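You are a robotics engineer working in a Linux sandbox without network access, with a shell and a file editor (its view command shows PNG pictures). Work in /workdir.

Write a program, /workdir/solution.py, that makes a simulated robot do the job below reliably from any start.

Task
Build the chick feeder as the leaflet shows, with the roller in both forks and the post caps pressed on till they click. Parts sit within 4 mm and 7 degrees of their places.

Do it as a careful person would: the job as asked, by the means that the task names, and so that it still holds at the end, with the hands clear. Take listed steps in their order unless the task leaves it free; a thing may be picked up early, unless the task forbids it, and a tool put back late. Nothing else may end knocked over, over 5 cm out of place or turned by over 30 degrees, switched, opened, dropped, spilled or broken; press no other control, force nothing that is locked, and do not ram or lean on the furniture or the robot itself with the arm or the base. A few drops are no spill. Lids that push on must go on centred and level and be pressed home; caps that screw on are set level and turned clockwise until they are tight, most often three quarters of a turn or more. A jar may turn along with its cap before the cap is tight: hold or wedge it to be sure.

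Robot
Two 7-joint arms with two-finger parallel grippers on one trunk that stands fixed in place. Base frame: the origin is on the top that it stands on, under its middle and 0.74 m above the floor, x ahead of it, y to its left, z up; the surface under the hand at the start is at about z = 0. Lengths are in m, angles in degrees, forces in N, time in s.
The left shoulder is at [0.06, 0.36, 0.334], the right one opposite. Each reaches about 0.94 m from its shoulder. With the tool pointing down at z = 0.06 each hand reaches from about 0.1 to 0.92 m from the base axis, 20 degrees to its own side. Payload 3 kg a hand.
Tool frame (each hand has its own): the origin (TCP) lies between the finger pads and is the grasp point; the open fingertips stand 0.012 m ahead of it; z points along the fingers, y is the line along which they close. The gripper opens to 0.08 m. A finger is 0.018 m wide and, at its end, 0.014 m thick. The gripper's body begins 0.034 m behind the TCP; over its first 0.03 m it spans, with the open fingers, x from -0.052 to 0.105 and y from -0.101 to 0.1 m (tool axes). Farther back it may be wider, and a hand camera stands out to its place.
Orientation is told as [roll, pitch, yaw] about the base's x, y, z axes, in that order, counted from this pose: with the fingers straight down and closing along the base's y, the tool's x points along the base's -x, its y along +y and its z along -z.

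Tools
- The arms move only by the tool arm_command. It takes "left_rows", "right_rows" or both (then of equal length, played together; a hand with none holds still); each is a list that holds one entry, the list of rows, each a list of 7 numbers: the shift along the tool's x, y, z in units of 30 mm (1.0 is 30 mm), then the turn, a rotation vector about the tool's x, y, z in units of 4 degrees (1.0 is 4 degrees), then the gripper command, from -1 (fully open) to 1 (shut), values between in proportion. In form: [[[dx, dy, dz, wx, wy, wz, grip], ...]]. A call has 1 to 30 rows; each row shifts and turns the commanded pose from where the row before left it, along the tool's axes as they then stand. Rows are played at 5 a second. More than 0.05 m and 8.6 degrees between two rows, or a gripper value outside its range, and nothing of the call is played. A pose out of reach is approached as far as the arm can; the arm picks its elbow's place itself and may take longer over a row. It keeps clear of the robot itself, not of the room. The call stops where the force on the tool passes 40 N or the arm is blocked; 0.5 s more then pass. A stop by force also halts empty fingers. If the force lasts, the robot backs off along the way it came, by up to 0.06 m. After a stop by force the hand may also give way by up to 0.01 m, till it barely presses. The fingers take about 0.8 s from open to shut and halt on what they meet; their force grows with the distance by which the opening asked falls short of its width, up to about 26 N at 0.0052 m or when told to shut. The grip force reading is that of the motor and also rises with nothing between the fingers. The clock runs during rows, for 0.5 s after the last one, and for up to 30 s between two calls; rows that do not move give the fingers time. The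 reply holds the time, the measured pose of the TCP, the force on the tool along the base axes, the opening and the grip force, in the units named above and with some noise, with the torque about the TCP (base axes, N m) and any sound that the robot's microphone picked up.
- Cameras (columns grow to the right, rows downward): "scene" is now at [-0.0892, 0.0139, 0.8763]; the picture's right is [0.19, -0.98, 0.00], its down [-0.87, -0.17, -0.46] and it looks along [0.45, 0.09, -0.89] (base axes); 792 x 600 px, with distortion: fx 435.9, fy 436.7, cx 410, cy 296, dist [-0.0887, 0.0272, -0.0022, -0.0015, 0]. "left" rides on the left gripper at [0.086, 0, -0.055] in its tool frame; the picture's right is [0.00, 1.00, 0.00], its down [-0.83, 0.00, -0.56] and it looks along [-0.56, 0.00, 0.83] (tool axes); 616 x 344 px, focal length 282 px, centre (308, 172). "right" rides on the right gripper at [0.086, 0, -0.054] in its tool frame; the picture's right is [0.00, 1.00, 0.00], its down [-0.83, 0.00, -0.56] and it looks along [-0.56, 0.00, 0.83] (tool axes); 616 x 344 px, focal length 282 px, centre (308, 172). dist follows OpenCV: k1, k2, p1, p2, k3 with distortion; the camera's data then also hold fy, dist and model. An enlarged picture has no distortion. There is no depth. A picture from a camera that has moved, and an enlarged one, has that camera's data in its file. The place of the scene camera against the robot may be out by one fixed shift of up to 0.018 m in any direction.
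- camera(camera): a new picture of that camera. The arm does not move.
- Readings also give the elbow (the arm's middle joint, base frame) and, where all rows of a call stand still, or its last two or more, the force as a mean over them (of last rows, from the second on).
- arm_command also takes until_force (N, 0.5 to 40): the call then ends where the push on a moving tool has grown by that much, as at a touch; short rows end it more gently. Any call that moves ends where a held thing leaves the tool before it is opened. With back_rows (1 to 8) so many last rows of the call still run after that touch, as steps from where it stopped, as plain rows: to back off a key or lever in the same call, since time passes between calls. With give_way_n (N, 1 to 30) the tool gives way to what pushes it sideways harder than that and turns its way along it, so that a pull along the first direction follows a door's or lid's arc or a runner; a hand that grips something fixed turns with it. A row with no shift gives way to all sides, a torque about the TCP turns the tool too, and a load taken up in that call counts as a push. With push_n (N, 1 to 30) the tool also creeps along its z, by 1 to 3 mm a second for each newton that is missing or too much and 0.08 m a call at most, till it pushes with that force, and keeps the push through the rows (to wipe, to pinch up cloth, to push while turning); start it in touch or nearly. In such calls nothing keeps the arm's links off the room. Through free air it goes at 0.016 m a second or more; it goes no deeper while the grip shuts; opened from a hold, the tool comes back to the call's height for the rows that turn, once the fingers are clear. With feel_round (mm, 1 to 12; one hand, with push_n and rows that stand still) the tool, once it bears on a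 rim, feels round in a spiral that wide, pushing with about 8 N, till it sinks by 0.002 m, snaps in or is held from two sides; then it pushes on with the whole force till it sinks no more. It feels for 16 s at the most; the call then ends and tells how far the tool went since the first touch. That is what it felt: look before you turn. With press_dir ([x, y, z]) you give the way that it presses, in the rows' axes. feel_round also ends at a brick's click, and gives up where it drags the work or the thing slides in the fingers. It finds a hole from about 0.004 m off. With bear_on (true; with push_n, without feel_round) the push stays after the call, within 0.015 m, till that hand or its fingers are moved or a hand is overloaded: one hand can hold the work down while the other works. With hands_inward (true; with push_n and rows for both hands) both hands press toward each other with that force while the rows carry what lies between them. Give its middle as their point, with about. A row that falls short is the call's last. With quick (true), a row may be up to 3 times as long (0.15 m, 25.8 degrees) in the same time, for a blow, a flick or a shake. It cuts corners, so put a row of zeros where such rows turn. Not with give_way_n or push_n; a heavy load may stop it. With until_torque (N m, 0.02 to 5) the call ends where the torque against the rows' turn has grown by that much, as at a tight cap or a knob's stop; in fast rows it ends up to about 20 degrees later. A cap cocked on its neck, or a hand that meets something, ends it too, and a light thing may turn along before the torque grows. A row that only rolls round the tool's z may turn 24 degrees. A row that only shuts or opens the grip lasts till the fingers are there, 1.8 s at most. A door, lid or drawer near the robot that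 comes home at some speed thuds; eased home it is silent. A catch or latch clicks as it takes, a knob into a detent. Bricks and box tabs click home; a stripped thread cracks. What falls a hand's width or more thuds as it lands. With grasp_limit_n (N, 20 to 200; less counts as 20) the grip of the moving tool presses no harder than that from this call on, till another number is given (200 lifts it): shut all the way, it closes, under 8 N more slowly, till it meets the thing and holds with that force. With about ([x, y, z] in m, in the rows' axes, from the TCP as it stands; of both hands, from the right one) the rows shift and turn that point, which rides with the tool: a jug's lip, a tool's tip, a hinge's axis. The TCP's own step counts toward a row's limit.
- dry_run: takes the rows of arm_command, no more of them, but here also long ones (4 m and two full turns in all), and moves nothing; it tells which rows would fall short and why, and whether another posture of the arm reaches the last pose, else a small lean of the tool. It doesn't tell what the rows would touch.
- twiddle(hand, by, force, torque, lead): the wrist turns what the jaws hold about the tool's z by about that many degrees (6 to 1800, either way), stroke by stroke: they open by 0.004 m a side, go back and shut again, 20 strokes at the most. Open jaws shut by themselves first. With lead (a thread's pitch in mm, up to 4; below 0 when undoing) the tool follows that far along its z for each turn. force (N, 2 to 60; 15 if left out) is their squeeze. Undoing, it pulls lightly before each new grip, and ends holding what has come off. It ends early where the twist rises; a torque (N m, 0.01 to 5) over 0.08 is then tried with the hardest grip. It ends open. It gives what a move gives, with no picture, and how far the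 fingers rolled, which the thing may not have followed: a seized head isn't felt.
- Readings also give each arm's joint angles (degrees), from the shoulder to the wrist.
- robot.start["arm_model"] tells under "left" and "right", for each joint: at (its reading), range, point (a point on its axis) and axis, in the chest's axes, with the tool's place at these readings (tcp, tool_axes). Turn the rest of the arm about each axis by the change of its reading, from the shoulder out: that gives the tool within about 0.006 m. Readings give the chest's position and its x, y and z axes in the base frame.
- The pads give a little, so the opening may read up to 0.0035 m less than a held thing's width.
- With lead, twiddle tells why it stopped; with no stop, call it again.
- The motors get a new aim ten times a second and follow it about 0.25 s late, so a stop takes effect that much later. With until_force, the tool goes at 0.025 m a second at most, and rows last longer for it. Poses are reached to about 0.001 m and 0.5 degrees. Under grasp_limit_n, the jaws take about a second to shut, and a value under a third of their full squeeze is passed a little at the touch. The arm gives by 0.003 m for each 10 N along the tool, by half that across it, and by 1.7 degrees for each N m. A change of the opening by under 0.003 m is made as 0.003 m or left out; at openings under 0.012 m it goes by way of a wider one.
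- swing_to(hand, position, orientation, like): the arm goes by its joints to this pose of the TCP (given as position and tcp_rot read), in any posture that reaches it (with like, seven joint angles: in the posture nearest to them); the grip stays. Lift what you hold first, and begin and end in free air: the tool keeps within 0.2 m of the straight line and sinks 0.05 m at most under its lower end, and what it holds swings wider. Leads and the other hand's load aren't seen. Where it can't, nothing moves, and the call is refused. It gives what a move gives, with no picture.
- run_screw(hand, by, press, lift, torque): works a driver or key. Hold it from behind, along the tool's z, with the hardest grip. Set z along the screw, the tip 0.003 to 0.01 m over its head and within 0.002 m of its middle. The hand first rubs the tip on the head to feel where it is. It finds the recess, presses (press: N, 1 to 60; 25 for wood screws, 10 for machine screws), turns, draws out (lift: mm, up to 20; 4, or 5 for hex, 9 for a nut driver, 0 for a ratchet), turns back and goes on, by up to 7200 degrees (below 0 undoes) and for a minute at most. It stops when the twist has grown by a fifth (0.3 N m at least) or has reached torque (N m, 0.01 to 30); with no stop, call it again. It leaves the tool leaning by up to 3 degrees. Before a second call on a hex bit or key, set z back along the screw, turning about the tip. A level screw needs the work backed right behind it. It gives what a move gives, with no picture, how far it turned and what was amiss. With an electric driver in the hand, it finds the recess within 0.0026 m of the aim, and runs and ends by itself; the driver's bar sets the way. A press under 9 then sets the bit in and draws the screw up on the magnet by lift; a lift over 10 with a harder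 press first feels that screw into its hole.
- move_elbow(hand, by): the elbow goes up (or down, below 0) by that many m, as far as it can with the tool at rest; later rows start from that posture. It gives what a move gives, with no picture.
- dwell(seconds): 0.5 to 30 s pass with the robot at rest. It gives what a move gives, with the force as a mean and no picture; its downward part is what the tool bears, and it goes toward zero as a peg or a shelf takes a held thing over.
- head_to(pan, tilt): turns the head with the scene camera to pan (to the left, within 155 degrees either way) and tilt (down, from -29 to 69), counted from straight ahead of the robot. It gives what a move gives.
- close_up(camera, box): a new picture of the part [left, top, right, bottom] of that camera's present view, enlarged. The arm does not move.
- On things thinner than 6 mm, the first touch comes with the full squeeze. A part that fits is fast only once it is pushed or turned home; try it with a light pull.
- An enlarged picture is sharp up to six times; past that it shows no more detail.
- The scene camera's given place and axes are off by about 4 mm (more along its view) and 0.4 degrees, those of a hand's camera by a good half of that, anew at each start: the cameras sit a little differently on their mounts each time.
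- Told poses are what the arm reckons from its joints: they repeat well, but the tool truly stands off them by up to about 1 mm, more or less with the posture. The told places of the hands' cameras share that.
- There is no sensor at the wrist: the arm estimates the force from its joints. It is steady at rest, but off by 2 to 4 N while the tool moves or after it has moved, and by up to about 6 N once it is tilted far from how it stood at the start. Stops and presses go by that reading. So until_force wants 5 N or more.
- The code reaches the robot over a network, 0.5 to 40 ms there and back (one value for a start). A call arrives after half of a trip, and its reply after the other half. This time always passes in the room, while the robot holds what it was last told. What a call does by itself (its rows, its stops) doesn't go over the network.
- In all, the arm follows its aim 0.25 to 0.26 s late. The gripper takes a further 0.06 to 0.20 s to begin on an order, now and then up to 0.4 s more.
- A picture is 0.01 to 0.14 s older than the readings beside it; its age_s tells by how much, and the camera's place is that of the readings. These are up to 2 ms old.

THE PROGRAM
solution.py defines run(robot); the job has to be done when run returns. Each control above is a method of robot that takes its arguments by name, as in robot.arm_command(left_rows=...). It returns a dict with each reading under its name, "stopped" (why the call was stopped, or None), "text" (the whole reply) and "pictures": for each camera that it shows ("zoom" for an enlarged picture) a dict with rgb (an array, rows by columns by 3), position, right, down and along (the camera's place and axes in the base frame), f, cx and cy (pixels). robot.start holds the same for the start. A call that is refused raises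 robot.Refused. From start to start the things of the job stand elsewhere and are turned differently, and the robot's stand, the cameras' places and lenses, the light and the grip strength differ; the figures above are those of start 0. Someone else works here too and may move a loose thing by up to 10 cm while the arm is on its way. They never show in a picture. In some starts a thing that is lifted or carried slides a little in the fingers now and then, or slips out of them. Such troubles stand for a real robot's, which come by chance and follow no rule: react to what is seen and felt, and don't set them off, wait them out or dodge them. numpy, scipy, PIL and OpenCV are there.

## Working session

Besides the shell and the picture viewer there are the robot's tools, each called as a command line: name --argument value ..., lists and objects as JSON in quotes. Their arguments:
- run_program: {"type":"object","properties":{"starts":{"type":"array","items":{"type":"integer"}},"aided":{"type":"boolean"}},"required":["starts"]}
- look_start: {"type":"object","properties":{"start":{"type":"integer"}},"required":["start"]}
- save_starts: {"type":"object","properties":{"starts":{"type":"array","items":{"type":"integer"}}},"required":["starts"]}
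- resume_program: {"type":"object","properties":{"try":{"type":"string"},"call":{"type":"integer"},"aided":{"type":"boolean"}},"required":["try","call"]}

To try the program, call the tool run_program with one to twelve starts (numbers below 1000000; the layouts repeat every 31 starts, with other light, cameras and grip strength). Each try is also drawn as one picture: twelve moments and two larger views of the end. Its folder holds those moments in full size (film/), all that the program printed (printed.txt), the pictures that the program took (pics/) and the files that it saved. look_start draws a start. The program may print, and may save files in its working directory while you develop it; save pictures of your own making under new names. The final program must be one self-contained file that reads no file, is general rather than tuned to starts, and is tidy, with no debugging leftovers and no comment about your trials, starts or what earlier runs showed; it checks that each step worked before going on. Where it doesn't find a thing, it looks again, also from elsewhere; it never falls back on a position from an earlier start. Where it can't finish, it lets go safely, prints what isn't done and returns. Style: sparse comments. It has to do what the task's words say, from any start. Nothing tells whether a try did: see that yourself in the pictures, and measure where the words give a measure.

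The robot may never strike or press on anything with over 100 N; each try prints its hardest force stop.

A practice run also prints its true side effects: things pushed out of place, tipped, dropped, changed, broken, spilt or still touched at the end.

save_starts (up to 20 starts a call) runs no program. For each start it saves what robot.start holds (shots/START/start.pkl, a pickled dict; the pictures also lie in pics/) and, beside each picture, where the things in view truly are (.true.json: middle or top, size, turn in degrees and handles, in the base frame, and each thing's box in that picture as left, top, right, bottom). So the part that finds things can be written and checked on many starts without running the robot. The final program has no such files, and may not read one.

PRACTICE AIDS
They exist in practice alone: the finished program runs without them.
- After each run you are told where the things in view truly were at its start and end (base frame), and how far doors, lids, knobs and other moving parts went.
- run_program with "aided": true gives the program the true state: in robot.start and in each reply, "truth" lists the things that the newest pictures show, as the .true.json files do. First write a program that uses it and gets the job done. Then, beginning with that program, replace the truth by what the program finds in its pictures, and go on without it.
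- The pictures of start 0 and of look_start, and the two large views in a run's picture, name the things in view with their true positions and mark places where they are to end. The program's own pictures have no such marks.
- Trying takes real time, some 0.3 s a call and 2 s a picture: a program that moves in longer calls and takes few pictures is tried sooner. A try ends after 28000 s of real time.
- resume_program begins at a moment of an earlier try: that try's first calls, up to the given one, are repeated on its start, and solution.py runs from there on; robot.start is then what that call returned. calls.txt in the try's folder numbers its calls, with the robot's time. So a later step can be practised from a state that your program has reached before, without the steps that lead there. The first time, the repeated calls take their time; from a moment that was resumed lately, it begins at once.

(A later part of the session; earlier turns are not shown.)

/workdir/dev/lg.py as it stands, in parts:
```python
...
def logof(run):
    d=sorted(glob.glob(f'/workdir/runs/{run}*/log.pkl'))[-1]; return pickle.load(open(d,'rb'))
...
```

```bash
cd /workdir; for s in 9 7; do echo == $s; grep -E "PICK|held|measure|enter|watch|!!|BUILT" runs/027_start$s/log.txt | awk '/PICK/{buf=""} {buf=buf"\n"$0} /enter [2-9] True/{print buf; exit}' | cut -c1-180; done; cd dev; python3 - <<'E'
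from lg import *
L=logof('027_start13'); print([(i,e['cam'],e['call']) for i,e in enumerate(L) if e['tag']=='measure roller'])
E
```

```text
== 9

#268 t=366 PICK hoop left cost 0.5 tool [0.0 0.0 93.7][0.0 -0.0 -90.0] part [416.6 -330.2 3.7][-0.0 -2.9 90.0]
  held [3.7] hold vs nominal [0.04 -0.28 0.16][0.20 -0.26 0.18]
  measure pic 104 sup [0.72 0.77] [73 73 73] dhold [0.01 0.36 -0.03][0.12 -0.01 -0.12] vs seat [-0.08 0.43 61.92][0.24 -0.05 -0.29] dbase [-0.11 -0.09 -0.09] err[-0.2 1.4 -0.9] til
  measure pic 106 sup [0.73 0.73] [73 73 73] dhold [0.01 -0.89 -0.11][-0.54 -0.02 -0.40] vs seat [-0.02 -0.96 25.66][-0.30 -0.07 -0.39] dbase [0.05 0.21 -0.05] err[-0.1 0.6 -1.2] t
  enter 0 False -1.6
  measure pic 108 sup [0.77 0.80] [78 78 76] dhold [0.11 -0.15 0.03][0.06 -0.04 -0.23] vs seat [0.16 1.26 27.76][0.76 -0.11 -0.03] dbase [0.02 -0.23 0.05] err[0.0 -0.3 -1.1] tilt 1
  watch 1 t=406
  measure pic 110 sup [0.70 0.88 0.74] [73 74 74] dhold [0.05 -0.00 0.65][-0.03 -0.04 -0.01] vs seat [0.31 -0.55 26.35][0.23 -0.15 -0.14] dbase [0.02 0.20 0.05] err[0.2 0.6 -0.4] t
  enter 1 False -1.0
  measure pic 113 sup [0.71 0.83] [73 74 72] dhold [-0.16 0.14 -0.16][0.14 0.04 -0.16] vs seat [0.31 0.61 28.08][0.28 -0.12 -0.15] dbase [-0.10 -0.19 -0.09] err[0.1 0.5 -0.8] tilt 
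  watch 1 t=418
  measure pic 115 sup [0.67 0.85 0.76] [73 73 73] dhold [0.20 -0.04 0.35][-0.06 -0.07 0.10] vs seat [0.44 -0.11 26.24][-0.18 -0.19 -0.18] dbase [-0.00 0.12 -0.01] err[0.2 0.3 -0.6]
  enter 2 False -0.8
  measure pic 118 sup [0.67 0.84] [69 69 71] dhold [-0.23 0.12 -0.07][0.09 0.07 -0.04] vs seat [0.26 -0.05 27.83][-0.10 -0.12 -0.21] dbase [0.05 0.06 0.04] err[0.1 0.3 0.0] tilt 0
  watch 1 t=432
  measure pic 120 sup [0.67 0.87 0.77] [74 74 74] dhold [0.42 -0.01 -0.00][-0.01 -0.13 0.03] vs seat [0.65 0.01 26.02][-0.11 -0.25 -0.18] dbase [0.13 -0.17 0.11] err[0.5 0.2 -0.7] 
  enter 3 False -0.9
  measure pic 123 sup [0.68 0.87] [71 70 70] dhold [-0.30 0.18 -0.05][0.16 0.12 -0.13] vs seat [-1.22 0.50 27.60][0.05 -0.12 -0.35] dbase [-0.10 -0.01 -0.12] err[-0.4 -0.4 -0.2] ti
  watch 1 t=447
  measure pic 125 sup [0.67 0.86 0.79] [75 75 75] dhold [0.18 0.17 0.12][0.06 0.01 -0.00] vs seat [0.33 0.20 25.90][0.01 -0.12 0.18] dbase [-0.10 0.00 0.01] err[0.1 0.3 0.1] tilt 1
  enter 4 False -1.8
  measure pic 128 sup [0.67 0.75] [68 68 69] dhold [-0.41 1.30 -0.05][0.75 0.18 0.45] vs seat [0.75 1.06 27.48][0.76 0.06 0.61] dbase [0.28 0.24 0.07] err[-0.1 0.8 -0.3] tilt 0
  watch 1 t=462
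  measure pic 130 sup [0.72 0.75 0.80] [77 77 75] dhold [-0.10 -1.04 0.08][-0.82 -0.06 0.46] vs seat [-0.17 -0.88 26.52][-0.47 -0.01 0.57] dbase [-0.16 -0.15 0.03] err[-0.2 0.7 -0.
  enter 5 True -5.8
== 7

#418 t=466 PICK cap left cost 0.7 tool [0.0 0.0 15.0][0.0 -0.0 0.0] part [271.7 -328.1 0.0][0.0 0.0 -166.9]
  held [33.0] hold vs nominal [-0.30 0.20 -0.16][-0.00 0.13 -0.23]
  measure pic 157 sup [0.87 0.00] [87 88 88] dhold [-0.12 -0.27 0.02][0.51 0.00 -0.09] vs seat [-1.92 -0.36 46.58][0.88 -0.08 -0.05] dbase [1.68 -0.67 0.02] err[0.3 -1.9 -0.3] tilt
  measure pic 159 sup [0.81 0.00] [81 83 83] dhold [0.07 -0.09 -0.33][-0.26 -0.06 -0.10] vs seat [0.14 0.40 12.08][-0.48 -0.08 0.36] dbase [0.17 0.18 0.00] err[0.1 -2.1 -0.7] tilt 
  enter 0 False -1.3
  measure pic 161 sup [0.83 0.00] [83 86 86] dhold [0.01 -0.20 -0.10][-0.35 0.00 -0.02] vs seat [-0.74 0.71 8.71][-0.46 0.17 -0.08] dbase [0.24 -0.38 0.00] err[0.3 -2.3 -1.0] tilt 
  measure pic 163 sup [0.85 0.00] [81 85 85] dhold [-0.05 -0.31 -0.14][1.07 0.01 0.01] vs seat [0.49 0.22 11.45][1.10 0.12 0.29] dbase [-0.41 0.17 0.01] err[0.1 -2.7 -1.3] tilt 0
  enter 1 False -1.8
  measure pic 165 sup [0.83 0.00] [83 84 85] dhold [0.02 -0.01 -0.03][0.07 -0.01 -0.01] vs seat [-0.50 0.94 9.14][0.13 0.10 -0.20] dbase [0.21 -0.06 0.01] err[0.0 -3.2 -1.6] tilt 1
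  watch 1 t=532
  measure pic 167 sup [0.82 0.00 0.63] [63 74 75] dhold [0.01 1.23 0.90][-0.59 -0.04 -0.09] vs seat [-0.40 0.94 12.83][-0.83 0.09 -0.06] dbase [-0.06 -0.01 -0.01] err[0.0 -1.3 -0.6
  enter 2 True -6.3
[(185, 'left', 528), (186, 'scene', 529)]
```

```bash
cd /workdir/dev; python3 lg.py 027_start13 2o 0.8 185 186
```

```text
(no output)
```

View /workdir/dev/m.png

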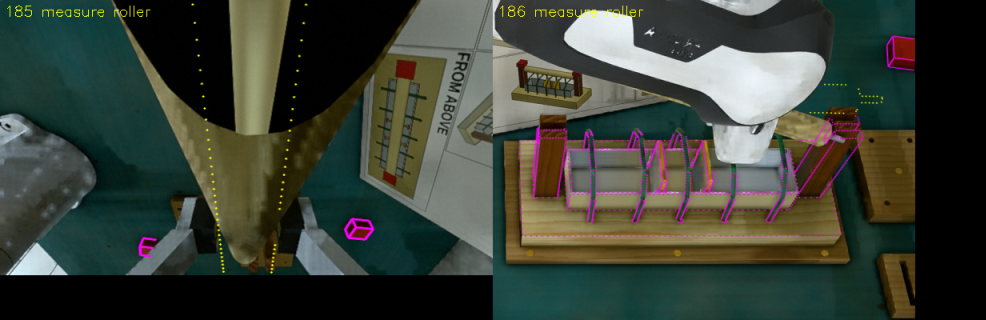

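```bash
cd /workdir && wc -l src/*.py && cat src/a_head.py src/b_shapes.py src/c_vision.py
```

```text
   97 src/a_head.py
  194 src/b_shapes.py
  235 src/c_vision.py
  156 src/d_find.py
  147 src/e_kin.py
  182 src/f_rig.py
  307 src/g_plan.py
  519 src/h_job.py
 1837 total
"""Builds the chick feeder: trough, dividers, hoops, posts, roller, caps.

Poses are 4x4 matrices in the base frame. Parts are found by colour, located by fitting
their edges to pictures, and measured again in the fingers just before they go in.
"""
import copy
import itertools
from collections import namedtuple

import cv2
import numpy as np
from scipy.linalg import block_diag
from scipy.spatial.distance import cdist
from scipy.spatial.transform import Rotation

MM = 0.001
DEG = np.pi / 180
HANDS = ("left", "right")
UP = np.array([0.0, 0.0, 1.0])


class Trouble(Exception):
    """A step did not work out."""


# ---------------------------------------------------------------- poses

def pose(position=(0, 0, 0), rotation=None):
    T = np.eye(4)
    T[:3, 3] = position
    if rotation is not None:
        T[:3, :3] = rotation
    return T


def turn(vector):
    return Rotation.from_rotvec(vector).as_matrix()


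def spin(x=0.0, y=0.0, z=0.0):
    return pose(rotation=Rotation.from_euler("xyz", [x, y, z], degrees=True).as_matrix())


def shift(x=0.0, y=0.0, z=0.0):
    return pose((x, y, z))


def inverse(T):
    return pose(-T[:3, :3].T @ T[:3, 3], T[:3, :3].T)


def carry(T, points):
    return np.asarray(points, float) @ T[:3, :3].T + T[:3, 3]


def nudged(T, delta):
    """T shifted by delta[:3] and turned about its own origin by delta[3:], in base axes."""
    return pose(T[:3, 3] + delta[:3], turn(delta[3:]) @ T[:3, :3])


def offset(A, B):
    """The nudge that takes A to B."""
    return np.r_[B[:3, 3] - A[:3, 3], Rotation.from_matrix(B[:3, :3] @ A[:3, :3].T).as_rotvec()]


def apart(A, B):
    """Distance in m and angle in degrees between two poses."""
    d = offset(A, B)
    return np.linalg.norm(d[:3]), np.linalg.norm(d[3:]) / DEG


def heading_of(T):
    return np.arctan2(T[1, 0], T[0, 0]) / DEG


def unit(v):
    v = np.asarray(v, float)
    return v / np.maximum(np.linalg.norm(v, axis=-1, keepdims=True), 1e-12)


def spread(mm, degrees, axes=None):
    """Covariance of a pose from its standard deviations along and about the given axes."""
    C = np.diag(np.r_[np.broadcast_to(mm, 3) * MM, np.broadcast_to(degrees, 3) * DEG] ** 2)
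    if axes is None:
        return C
    A = np.kron(np.eye(2), axes[:3, :3])
    return A @ C @ A.T


def lever(arm):
    """Takes a nudge about one point to the same motion about the point that lies arm from it."""
    A = np.eye(6)
    A[:3, 3:] = np.cross(np.eye(3), arm).T
    return A


POINTING_DOWN = spin(y=180)


# ---------------------------------------------------------------- shapes

def box(x, y, z):
    """A box from its extents in mm; one number stands for plus and minus that much."""
    span = np.array([(-e, e) if np.isscalar(e) else sorted(e) for e in (x, y, z)], float) * MM
    return span.mean(1), (span[:, 1] - span[:, 0]) / 2


def grid(x, y, z):
    """Points in m from coordinates in mm."""
    return np.array(list(itertools.product(*(np.atleast_1d(e) for e in (x, y, z))))) * MM


def box_edges(solid):
    middle, half = solid
    corners = [np.array(s) for s in itertools.product((-1, 1), repeat=3)]
    return [(middle + half * a, middle + half * b)
            for a, b in itertools.combinations(corners, 2) if np.abs(a - b).sum() == 2]


def outline(points, closed=True):
    points = np.array(points, float) * MM
    return list(zip(points, np.roll(points, -1, 0)))[:None if closed else -1]


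def rectangle(x, y, z, at=0.0):
    return outline([(at + a * x, b * y, z) for a, b in ((-1, -1), (1, -1), (1, 1), (-1, 1))])


def circle(x, y, z, radius):
    angles = np.arange(10) * np.pi / 5
    radius /= np.cos(np.pi / 10)
    return outline([(x + radius * np.cos(a), y + radius * np.sin(a), z) for a in angles])


def along(a, b, step, margin=0.0):
    length = np.linalg.norm(b - a)
    count = max(1, int(round(length / step)))
    margin = min(margin / length, 0.3)
    return a + np.outer(margin + (1 - 2 * margin) * (np.arange(count) + 0.5) / count, b - a)


class Shape:
    """A part as boxes and round rods, with the sharp edges and the rounded rims that show in a picture."""

    def __init__(self, name, boxes=(), rods=(), edges=(), rims=(), twins=(), step=4 * MM):
        self.name, self.boxes, self.rods = name, list(boxes), list(rods)
        self.twins = [np.eye(4)] + list(twins)
        lines = [(a, b, 0.0) for a, b in edges] + [(a, b, s * r) for a, b, r in [*rods, *rims] for s in (-1, 1)]
        spots = [along(a, b, step, 0.5 * MM + abs(r) / 2) for a, b, r in lines]
        self.line = np.concatenate([[i] * len(s) for i, s in enumerate(spots)] or [[]]).astype(int)
        self.spots = np.vstack(spots or [np.zeros((0, 3))])
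        self.tangent = np.array([unit(b - a) for a, b, _ in lines]).reshape(-1, 3)[self.line]
        self.radius = np.array([r for _, _, r in lines])[self.line]
        self.run = np.array([np.linalg.norm(b - a) / len(s) for (a, b, _), s in zip(lines, spots)])[self.line]

        self.blocks = [(pose(middle), half) for middle, half in self.boxes]
        for a, b, r in self.rods:
            x = unit(b - a)
            y = unit(np.cross(np.eye(3)[np.argmin(np.abs(x))], x))
            frame = pose((a + b) / 2, np.column_stack([x, y, np.cross(x, y)]))
            self.blocks.append((frame, np.array([np.linalg.norm(b - a) / 2, r, r])))
        signs = np.array(list(itertools.product((-1, 1), repeat=3)))
        self.corners = np.vstack([carry(frame, signs * half) for frame, half in self.blocks])
        self.middle = (self.corners.min(0) + self.corners.max(0)) / 2
        self.half = np.ptp(self.corners, axis=0) / 2


HOOP_AT = np.arange(-2, 3) * 48.0
HOOP_SPAN = 41.0
DIVIDER_AT = (-24.0, 24.0)
POST_AT = (-143.0, 143.0)
BASE_HEIGHT = 38 * MM
HALF_TURN = [spin(z=180)]


def base_shape():
    """Origin in the middle of the top face, x along the board."""
    edges = rectangle(170, 60, 0) + rectangle(120.8, 28.8, 0)
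    for x in POST_AT:
        edges += rectangle(13.4, 13.4, 0, at=x)
    for x, y in itertools.product(HOOP_AT, (-HOOP_SPAN, HOOP_SPAN)):
        edges += circle(x, y, 0, 3.0)
    return Shape("base", [box(170, 60, (-38, 0))], edges=edges, twins=HALF_TURN, step=6 * MM)


def trough_shape():
    """Origin in the middle of the underside, x along it."""
    boxes = [box(120, 28, (0, 2))]
    edges = box_edges(box(120, 28, (0, 40))) + rectangle(117.8, 25.8, 40)
    for s in (-1, 1):
        boxes += [box(120, (25.8 * s, 28 * s), (0, 40)), box((117.8 * s, 120 * s), 28, (0, 40))]
        for x, k in itertools.product(DIVIDER_AT, (-1, 1)):
            rib = [(3.25, 25.8), (3.25, 21.3), (5.5, 21.3), (5.5, 25.8)]
            edges += outline([(x + k * a, s * b, 38.2) for a, b in rib], closed=False)
    return Shape("trough", boxes, edges=edges, twins=HALF_TURN, step=5 * MM)


def divider_shape():
    """Origin in the middle of the lower edge, x through the plate."""
    plate = box(2.5, 25, (0, 58))
    over = shift(z=58 * MM) @ spin(x=180)
    return Shape("divider", [plate], edges=box_edges(plate), twins=HALF_TURN + [over, over @ spin(z=180)],
                 step=2.5 * MM)


def hoop_shape():
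    """Origin between the tips of the legs, y from leg to leg."""
    half = [(0, HOOP_SPAN, 2.5), (0, HOOP_SPAN, 73.2), (0, 21.2, 92.7)]
    path = [(x, -y, z) for x, y, z in half] + half[::-1]
    rods = [(a, b, 2.42 * MM) for a, b in outline(path, closed=False)]
    rims = [(*grid((-1, 1), y, z), 2.42 * MM) for _, y, z in path]
    return Shape("hoop", rods=rods, rims=rims, twins=HALF_TURN, step=3 * MM)


def post_shape():
    """Origin in the middle of the foot, x along the slot of the fork."""
    slot, root = 4.0, 119.0
    boxes = [box(13, 13, (0, root))] + [box(13, (slot * s, 13 * s), (root, 145)) for s in (-1, 1)]
    face = [(-13, 0), (13, 0), (13, 145), (slot, 145), (slot, root), (-slot, root), (-slot, 145), (-13, 145)]
    edges = [e for x in (-13, 13) for e in outline([(x, y, z) for y, z in face])]
    edges += [e for y, z in face for e in outline([(-13, y, z), (13, y, z)], closed=False)]
    return Shape("post", boxes, edges=edges, twins=HALF_TURN, step=3 * MM)


def roller_shape():
    """Origin in the middle, x along the axle."""
    rods = [(*grid(ends, 0, 0), radius * MM) for ends, radius in (((-128.5, 128.5), 13), ((-153, -128.5), 3), ((128.5, 153), 3))]
    rims = [(a[::-1], b[::-1], rounding * MM) for x, radius, rounding in ((127.5, 11.8, 1.0), (152.5, 2.4, 0.5))
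            for side in (-1, 1) for a, b in circle(0, 0, side * x, radius)]
    return Shape("roller", rods=rods, rims=rims, twins=HALF_TURN)


def cap_shape():
    """Origin in the middle of the open underside."""
    lid = box(17, 17, (0, 18))
    return Shape("cap", [lid], edges=box_edges(lid), twins=[spin(z=a) for a in (90, 180, 270)], step=2 * MM)


def leaflet_shape():
    """The printed side: origin in the middle of its lower edge, z up the sheet, x into it."""
    face = outline([(0, -210, 0), (0, 210, 0), (0, 210, 303), (0, -210, 303)])
    return Shape("leaflet", [box((0, 2), 210, (0, 303))], edges=face, step=10 * MM)


BASE, TROUGH, DIVIDER, HOOP = base_shape(), trough_shape(), divider_shape(), hoop_shape()
POST, ROLLER, CAP, LEAFLET = post_shape(), roller_shape(), cap_shape(), leaflet_shape()


class Solids:
    """Boxes in the room, for lines of sight and for clearance."""

    def __init__(self, placed=()):
        blocks = [(T @ frame, half) for shape, T in placed for frame, half in shape.blocks]
        self.axes = np.array([T[:3, :3] for T, _ in blocks]).reshape(-1, 3, 3)
        self.middle = np.array([T[:3, 3] for T, _ in blocks]).reshape(-1, 3)
        self.half = np.array([half for _, half in blocks]).reshape(-1, 3)

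    def local(self, points):
        return (points[None] - self.middle[:, None]) @ self.axes

    def hide(self, eye, points, grow=0.0):
        """Which of the points cannot be seen from the eye."""
        start = self.local(eye[None])
        way = self.local(points) - start
        way[np.abs(way) < 1e-9] = 1e-9
        half = self.half[:, None] + grow
        near, far = (-half - start) / way, (half - start) / way
        enter, leave = np.minimum(near, far).max(2), np.maximum(near, far).min(2)
        return ((enter < leave) & (enter < 1) & (leave > 0)).any(0)

    def distance(self, points):
        """From each point to the nearest box; below zero inside one."""
        if not len(self.half):
            return np.full(len(points), 1.0)
        beyond = np.abs(self.local(points)) - self.half[:, None]
        return (np.linalg.norm(np.maximum(beyond, 0), axis=2) + np.minimum(beyond.max(2), 0)).min(0)

    def gap(self, other):
        """A lower bound of the distance between two sets of boxes."""
        between = other.middle[None] - self.middle[:, None]
        reach = np.linalg.norm(self.half, axis=1)[:, None] + np.linalg.norm(other.half, axis=1)
        rough = np.linalg.norm(between, axis=2) - reach
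        i, j = np.nonzero(rough < 0.06)
        if not len(i):
            return 0.06
        A, B = self.axes[i].transpose(0, 2, 1), other.axes[j].transpose(0, 2, 1)
        crossed = unit(np.cross(A[:, :, None], B[:, None]).reshape(-1, 9, 3) + 1e-9)
        ways = np.concatenate([A, B, crossed], 1)
        gaps = (np.abs(ways @ between[i, j, :, None]) - np.abs(ways @ self.axes[i]) @ self.half[i, :, None]
                - np.abs(ways @ other.axes[j]) @ other.half[j, :, None])
        return min(gaps.max(1).min(), 0.06)


# ---------------------------------------------------------------- pictures and edge fitting

GAMMA = 2.2


class View:
    """A picture without distortion, with its camera's pose and what stood in the way."""

    def __init__(self, picture, camera, mend=None, blockers=(), balance=1.0):
        self.camera, self.blockers, self.balance = camera, list(blockers), balance
        self.f, self.centre = picture["f"], np.array([picture["cx"], picture["cy"]])
        rgb = np.ascontiguousarray(picture["rgb"])
        if "dist" in picture:
            lens = np.array([[self.f, 0, self.centre[0]], [0, picture["fy"], self.centre[1]], [0, 0, 1]])
            plain = lens.copy()
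            plain[1, 1] = self.f
            rgb = cv2.undistort(rgb, lens, np.asarray(picture["dist"], float), None, plain)
        self.rgb = rgb
        self.size = np.array(rgb.shape[1::-1])
        axes = np.column_stack([picture[k] for k in ("right", "down", "along")])
        self.told = pose(picture["position"], Rotation.from_matrix(axes).as_matrix())
        self.T = self.told if mend is None else self.told @ mend
        self._smooth = None

    @property
    def eye(self):
        return self.T[:3, 3]

    def project(self, points):
        local = (np.asarray(points, float) - self.eye) @ self.T[:3, :3]
        depth = np.maximum(local[..., 2], 1e-4)
        return local[..., :2] / depth[..., None] * self.f + self.centre - 0.5, depth

    def rays(self, pixels):
        flat = (np.asarray(pixels, float) + 0.5 - self.centre) / self.f
        return np.concatenate([flat, np.ones_like(flat[..., :1])], -1) @ self.T[:3, :3].T

    def at_height(self, pixels, z):
        rays = self.rays(pixels)
        return self.eye + rays * ((z - self.eye[2]) / np.minimum(rays[..., 2:], -1e-3))

    def shows(self, pixels, margin=2):
        return ((pixels > margin) & (pixels < self.size - 1 - margin)).all(-1)

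    def sharpen(self, tiles, zoom):
        """Enlarges this picture and lays enlarged pictures of its parts over it."""
        self.f, self.centre, self.size = self.f * zoom, self.centre * zoom, (self.size * zoom).astype(int)
        whole = cv2.resize(self.rgb, tuple(self.size), interpolation=cv2.INTER_CUBIC)
        self.rgb = whole.copy()
        for tile in tiles:
            corners = (tile.size - 1) * np.array([[0, 0], [1, 0], [1, 1], [0, 1]])
            there = self.project(self.eye + tile.rays(corners))[0]
            warp = cv2.getPerspectiveTransform(np.float32(corners), np.float32(there))
            patch = cv2.warpPerspective(tile.rgb, warp, tuple(self.size))
            inside = cv2.warpPerspective(np.ones(tile.size[::-1], np.float32), warp, tuple(self.size)) > 0.999
            self.rgb[inside] = np.minimum(patch[inside] * (whole[inside].mean() / patch[inside].mean()), 255)

    def marks(self, tint):
        """1 where the picture has that tint, -1 where it has not, 0 where something is in the way."""
        rgb = cv2.GaussianBlur(self.rgb.astype(np.float32), (0, 0), 0.8) * np.float32(self.balance)
        marks = 2 * cv2.morphologyEx(np.uint8(tint(rgb)), cv2.MORPH_OPEN, np.ones((3, 3))).astype(np.int8) - 1
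        for shape, T in self.blockers:
            for corners in carry(T, shape.corners).reshape(-1, 8, 3):
                pixels, depth = self.project(corners)
                if depth.min() > 5 * MM:
                    cv2.fillConvexPoly(marks, cv2.convexHull(pixels.astype(np.int32)), 0)
        marks[[0, -1]] = marks[:, [0, -1]] = 0
        return marks

    def read(self, image, points):
        pixels = np.clip(np.rint(self.project(points)[0]), 0, self.size - 1).astype(int)
        return image[pixels[..., 1], pixels[..., 0]]

    def sample(self, pixels):
        """Brightness and two colour differences at a grid of pixels."""
        if self._smooth is None:
            mix = np.array([[0.3, 0.5, 0.2], [0.9, -0.9, 0.0], [0.3, 0.3, -0.6]], np.float32)
            self._smooth = cv2.GaussianBlur((self.rgb.astype(np.float32) / 255) ** GAMMA, (0, 0), 0.8) @ mix.T
        pixels = pixels.astype(np.float32)
        return cv2.remap(self._smooth, pixels[..., 0], pixels[..., 1], cv2.INTER_LINEAR,
                         borderMode=cv2.BORDER_REPLICATE)


class Edges:
    """The colour steps that pictures show across the visible edges of a shape at one pose.

    A nudge has two more numbers here: how much wider than it is the outline seems, in m and in pixels.
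    """

    PEAKS = 5
    SWELL = np.array([0.15 * MM, 0.3])

    def __init__(self, shape, T, views, cov, others=()):
        own, rest = Solids([(shape, T)]), list(others)
        found = [self.gather(shape, T, view, cov, own, Solids(rest + view.blockers)) for view in views]
        counts = [len(f[0]) for f in found]
        self.view = np.repeat(np.arange(len(views)), counts)
        self.slope, self.steps, self.strength, self.grain, self.weight, self.line, self.points = (
            np.concatenate(column) for column in zip(*found))

    def gather(self, shape, T, view, cov, own, rest):
        points, tangent = carry(T, shape.spots), shape.tangent @ T[:3, :3].T
        normal = unit(np.cross(tangent, points - view.eye))
        points = points + normal * shape.radius[:, None]
        normal = unit(np.cross(tangent, points - view.eye))
        sight = unit(points - view.eye)
        pixels, depth = view.project(points)
        length = np.linalg.norm(np.cross(tangent, sight), axis=1)
        keep = view.shows(pixels) & (length > 0.15)
        index = np.flatnonzero(keep)
        probe = points[index] + (normal * np.sign(shape.radius)[:, None] - 2 * sight)[index] * (
            0.42 * np.abs(shape.radius[index, None]))
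        index = index[~own.hide(view.eye, probe, -0.15 * MM) & ~rest.hide(view.eye, points[index] - sight[index] * MM)]
        if not len(index):
            empty = np.zeros((0, self.PEAKS))
            return np.zeros((0, 8)), empty, empty, empty[:, 0], empty[:, 0], np.zeros(0, int), np.zeros((0, 3))
        points, tangent, normal, pixels = points[index], tangent[index], normal[index], pixels[index]

        lengthwise = (view.project(points + tangent * 1e-4)[0] - pixels) / 1e-4
        across = unit(lengthwise)[:, ::-1] * (1, -1)
        scale = (((view.project(points + normal * 1e-4)[0] - pixels) / 1e-4) * across).sum(1)
        across, scale = across * np.sign(scale)[:, None], np.abs(scale)
        slope = np.hstack([normal, np.cross(points - T[:3, 3], normal)])
        reach = np.clip((3 * np.sqrt(((slope @ cov) * slope).sum(1)) + 0.7 * MM) * scale, 4, 120)
        covered = [own.hide(view.eye, view.eye + 3 * (points + side * MM * normal - view.eye)) for side in (-0.5, 0.5)]
        outward = np.where(shape.radius[index], np.sign(shape.radius[index]), 1.0 * covered[0] - covered[1])
        slope = np.column_stack([slope, outward, outward / scale])
        ticks = np.arange(-int(reach.max()) - 2, int(reach.max()) + 3)

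        line = pixels[:, None] + ticks[None, :, None] * across[:, None]
        stride = lengthwise * np.minimum(shape.run[index], 12 / np.linalg.norm(lengthwise, axis=1))[:, None]
        profile = np.mean([view.sample(line + k * stride[:, None]) for k in (-0.4, -0.2, 0, 0.2, 0.4)], axis=0)
        change = np.linalg.norm(profile[:, 2:] - profile[:, :-2], axis=2) / 2
        light = GAMMA * (cv2.blur(profile[:, 1:-1, 0], (9, 1)) ** (1 / GAMMA) + 0.1) ** GAMMA
        left, middle, right = change[:, :-2], change[:, 1:-1], change[:, 2:]
        contrast = (middle / light[:, 1:-1]) ** 2
        peak = (middle > left) & (middle >= right) & (np.abs(ticks[2:-2]) <= reach[:, None]) & view.shows(line[:, 2:-2], 1)
        strength = np.where(peak, contrast / (contrast + 0.035 ** 2), 0)
        place = ticks[2:-2] + np.clip(0.5 * (left - right) / np.minimum(left - 2 * middle + right, -1e-6), -0.5, 0.5)
        best = np.argsort(-strength, axis=1)[:, :self.PEAKS]
        steps = np.take_along_axis(place, best, 1) / scale[:, None]
        grain = np.hypot(0.12 * MM, 0.4 / scale)
        seen = shape.run[index] * length[index]
        weight = seen / np.sqrt(np.bincount(shape.line[index], seen)[shape.line[index]] * 10 * MM)
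        return slope, steps, np.take_along_axis(strength, best, 1), grain, weight, shape.line[index], points

    def match(self, deltas, blur):
        """For each nudge and edge spot: the step that suits best, and how well."""
        miss = self.steps[None] - (deltas @ self.slope.T)[..., None]
        width = np.hypot(blur, 1.5 * self.grain)[None, :, None]
        fit = self.strength[None] * np.exp(-0.5 * (miss / width).astype(np.float32) ** 2)
        best = fit.argmax(2)[..., None]
        return np.take_along_axis(miss, best, 2)[..., 0], np.take_along_axis(fit, best, 2)[..., 0]

    def solve(self, starts, blurs, mean, information):
        deltas, mean = np.pad(starts, ((0, 0), (0, 8 - starts.shape[1]))), np.pad(mean, (0, 2))
        information = block_diag(information, *self.SWELL ** -2)
        outer = (self.slope[:, :, None] * self.slope[:, None]).reshape(-1, 64)
        for blur in blurs:
            miss, fit = self.match(deltas, blur)
            weight = fit * self.weight / (self.grain ** 2 + blur ** 2)
            known = (weight @ outer).reshape(-1, 8, 8) + information
            pull = (weight * miss) @ self.slope + (mean - deltas) @ information
            deltas = deltas + np.linalg.solve(known, pull[..., None])[..., 0]
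        score = self.match(deltas, blurs[-1])[1] @ self.weight
        score -= 0.05 * (((deltas - mean) @ information) * (deltas - mean)).sum(1)
        return deltas, score, known


class Fit:
    """The pose of a shape that suits the pictures best, from a guess and its covariance.

    `support` is the share of its visible edges that the pictures confirm, `supports` the same for each picture,
    `lengthwise` for the edges that tell where it lies along its own x.
    """

    def __init__(self, shape, guess, cov, views, others=(), tries=120):
        self.T, self.cov, self.support, self.lengthwise = guess, cov, 0.0, 0.0
        self.supports = np.zeros(len(views))
        information = np.linalg.inv(cov)
        noise = np.random.default_rng(0).standard_normal((tries, 6))
        noise[0] = 0
        for share, count in ((1.0, tries), (0.3, tries // 3), (0.05, 1)):
            edges = Edges(shape, self.T, views, cov * share ** 2, others)
            if len(edges.weight) < 4:
                return
            reach = np.sqrt(((edges.slope[:, :6] @ cov) * edges.slope[:, :6]).sum(1).mean()) * share
            starts = noise[:max(count, 1)] @ np.linalg.cholesky(cov).T * share
            mean = offset(self.T, guess)
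            deltas, score, _ = edges.solve(starts, [0.5 * reach, 0.35 * reach, 0.25 * reach, 0.15 * reach], mean, information)
            deltas = deltas[np.argsort(-score)[:12]]
            deltas, score, known = edges.solve(deltas, [0.1 * reach, 0.05 * reach, 0, 0, 0], mean, information)
            best = score.argmax()
            self.T, self.cov = nudged(self.T, deltas[best, :6]), np.linalg.inv(known[best])[:6, :6]
            self.swell = deltas[best, 6:]
        confirmed = edges.match(deltas[best][None], 0.25 * MM)[1][0] * edges.weight
        self.support = confirmed.sum() / edges.weight.sum()
        self.supports = np.bincount(edges.view, confirmed, len(views)) / (
            np.bincount(edges.view, edges.weight, len(views)) + 1e-9)
        telling = (edges.slope[:, :3] @ self.T[:3, 0]) ** 2
        self.lengthwise = (confirmed @ telling + 0.2) / (edges.weight @ telling + 0.4)


class Mounts:
    """How the cameras truly sit and where the base is, from every sighting of the base so far."""

    CAMERAS = ("left", "right", "scene")

    def __init__(self):
        self.sightings = []
        self.mend = {camera: np.eye(4) for camera in self.CAMERAS}
        self.base = None

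    def add(self, view, fit):
        seen = view.told @ inverse(view.T) @ fit.T
        self.sightings.append((view.camera, view.told, seen, fit.cov))
        level = pose((*seen[:2, 3], BASE_HEIGHT)) @ spin(z=np.arctan2(seen[1, 0], seen[0, 0]) / DEG)
        priors = [spread(1.8, 0.25), spread(1.8, 0.25), spread(12, 0.7), spread((100, 100, 0.5), (0.03, 0.03, 10))]
        known, pull = np.zeros((24, 24)), np.zeros(24)
        for i, prior in enumerate(priors):
            known[6 * i:6 * i + 6, 6 * i:6 * i + 6] = np.linalg.inv(prior)
        for camera, told, seen, cov in self.sightings:
            arm = lever(seen[:3, 3] - told[:3, 3])
            slope = np.zeros((6, 24))
            i = 6 * self.CAMERAS.index(camera)
            slope[:, i:i + 6] = -arm @ np.kron(np.eye(2), told[:3, :3])
            slope[:, 18:] = np.eye(6)
            weight = np.linalg.inv(4 * cov + arm @ spread(0.4, 0.06) @ arm.T)
            known += slope.T @ weight @ slope
            pull += slope.T @ weight @ offset(level, seen)
        solution = np.linalg.solve(known, pull).reshape(4, 6)
        self.mend = {camera: nudged(np.eye(4), delta) for camera, delta in zip(self.CAMERAS, solution)}
        self.base = nudged(level, solution[3])
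```

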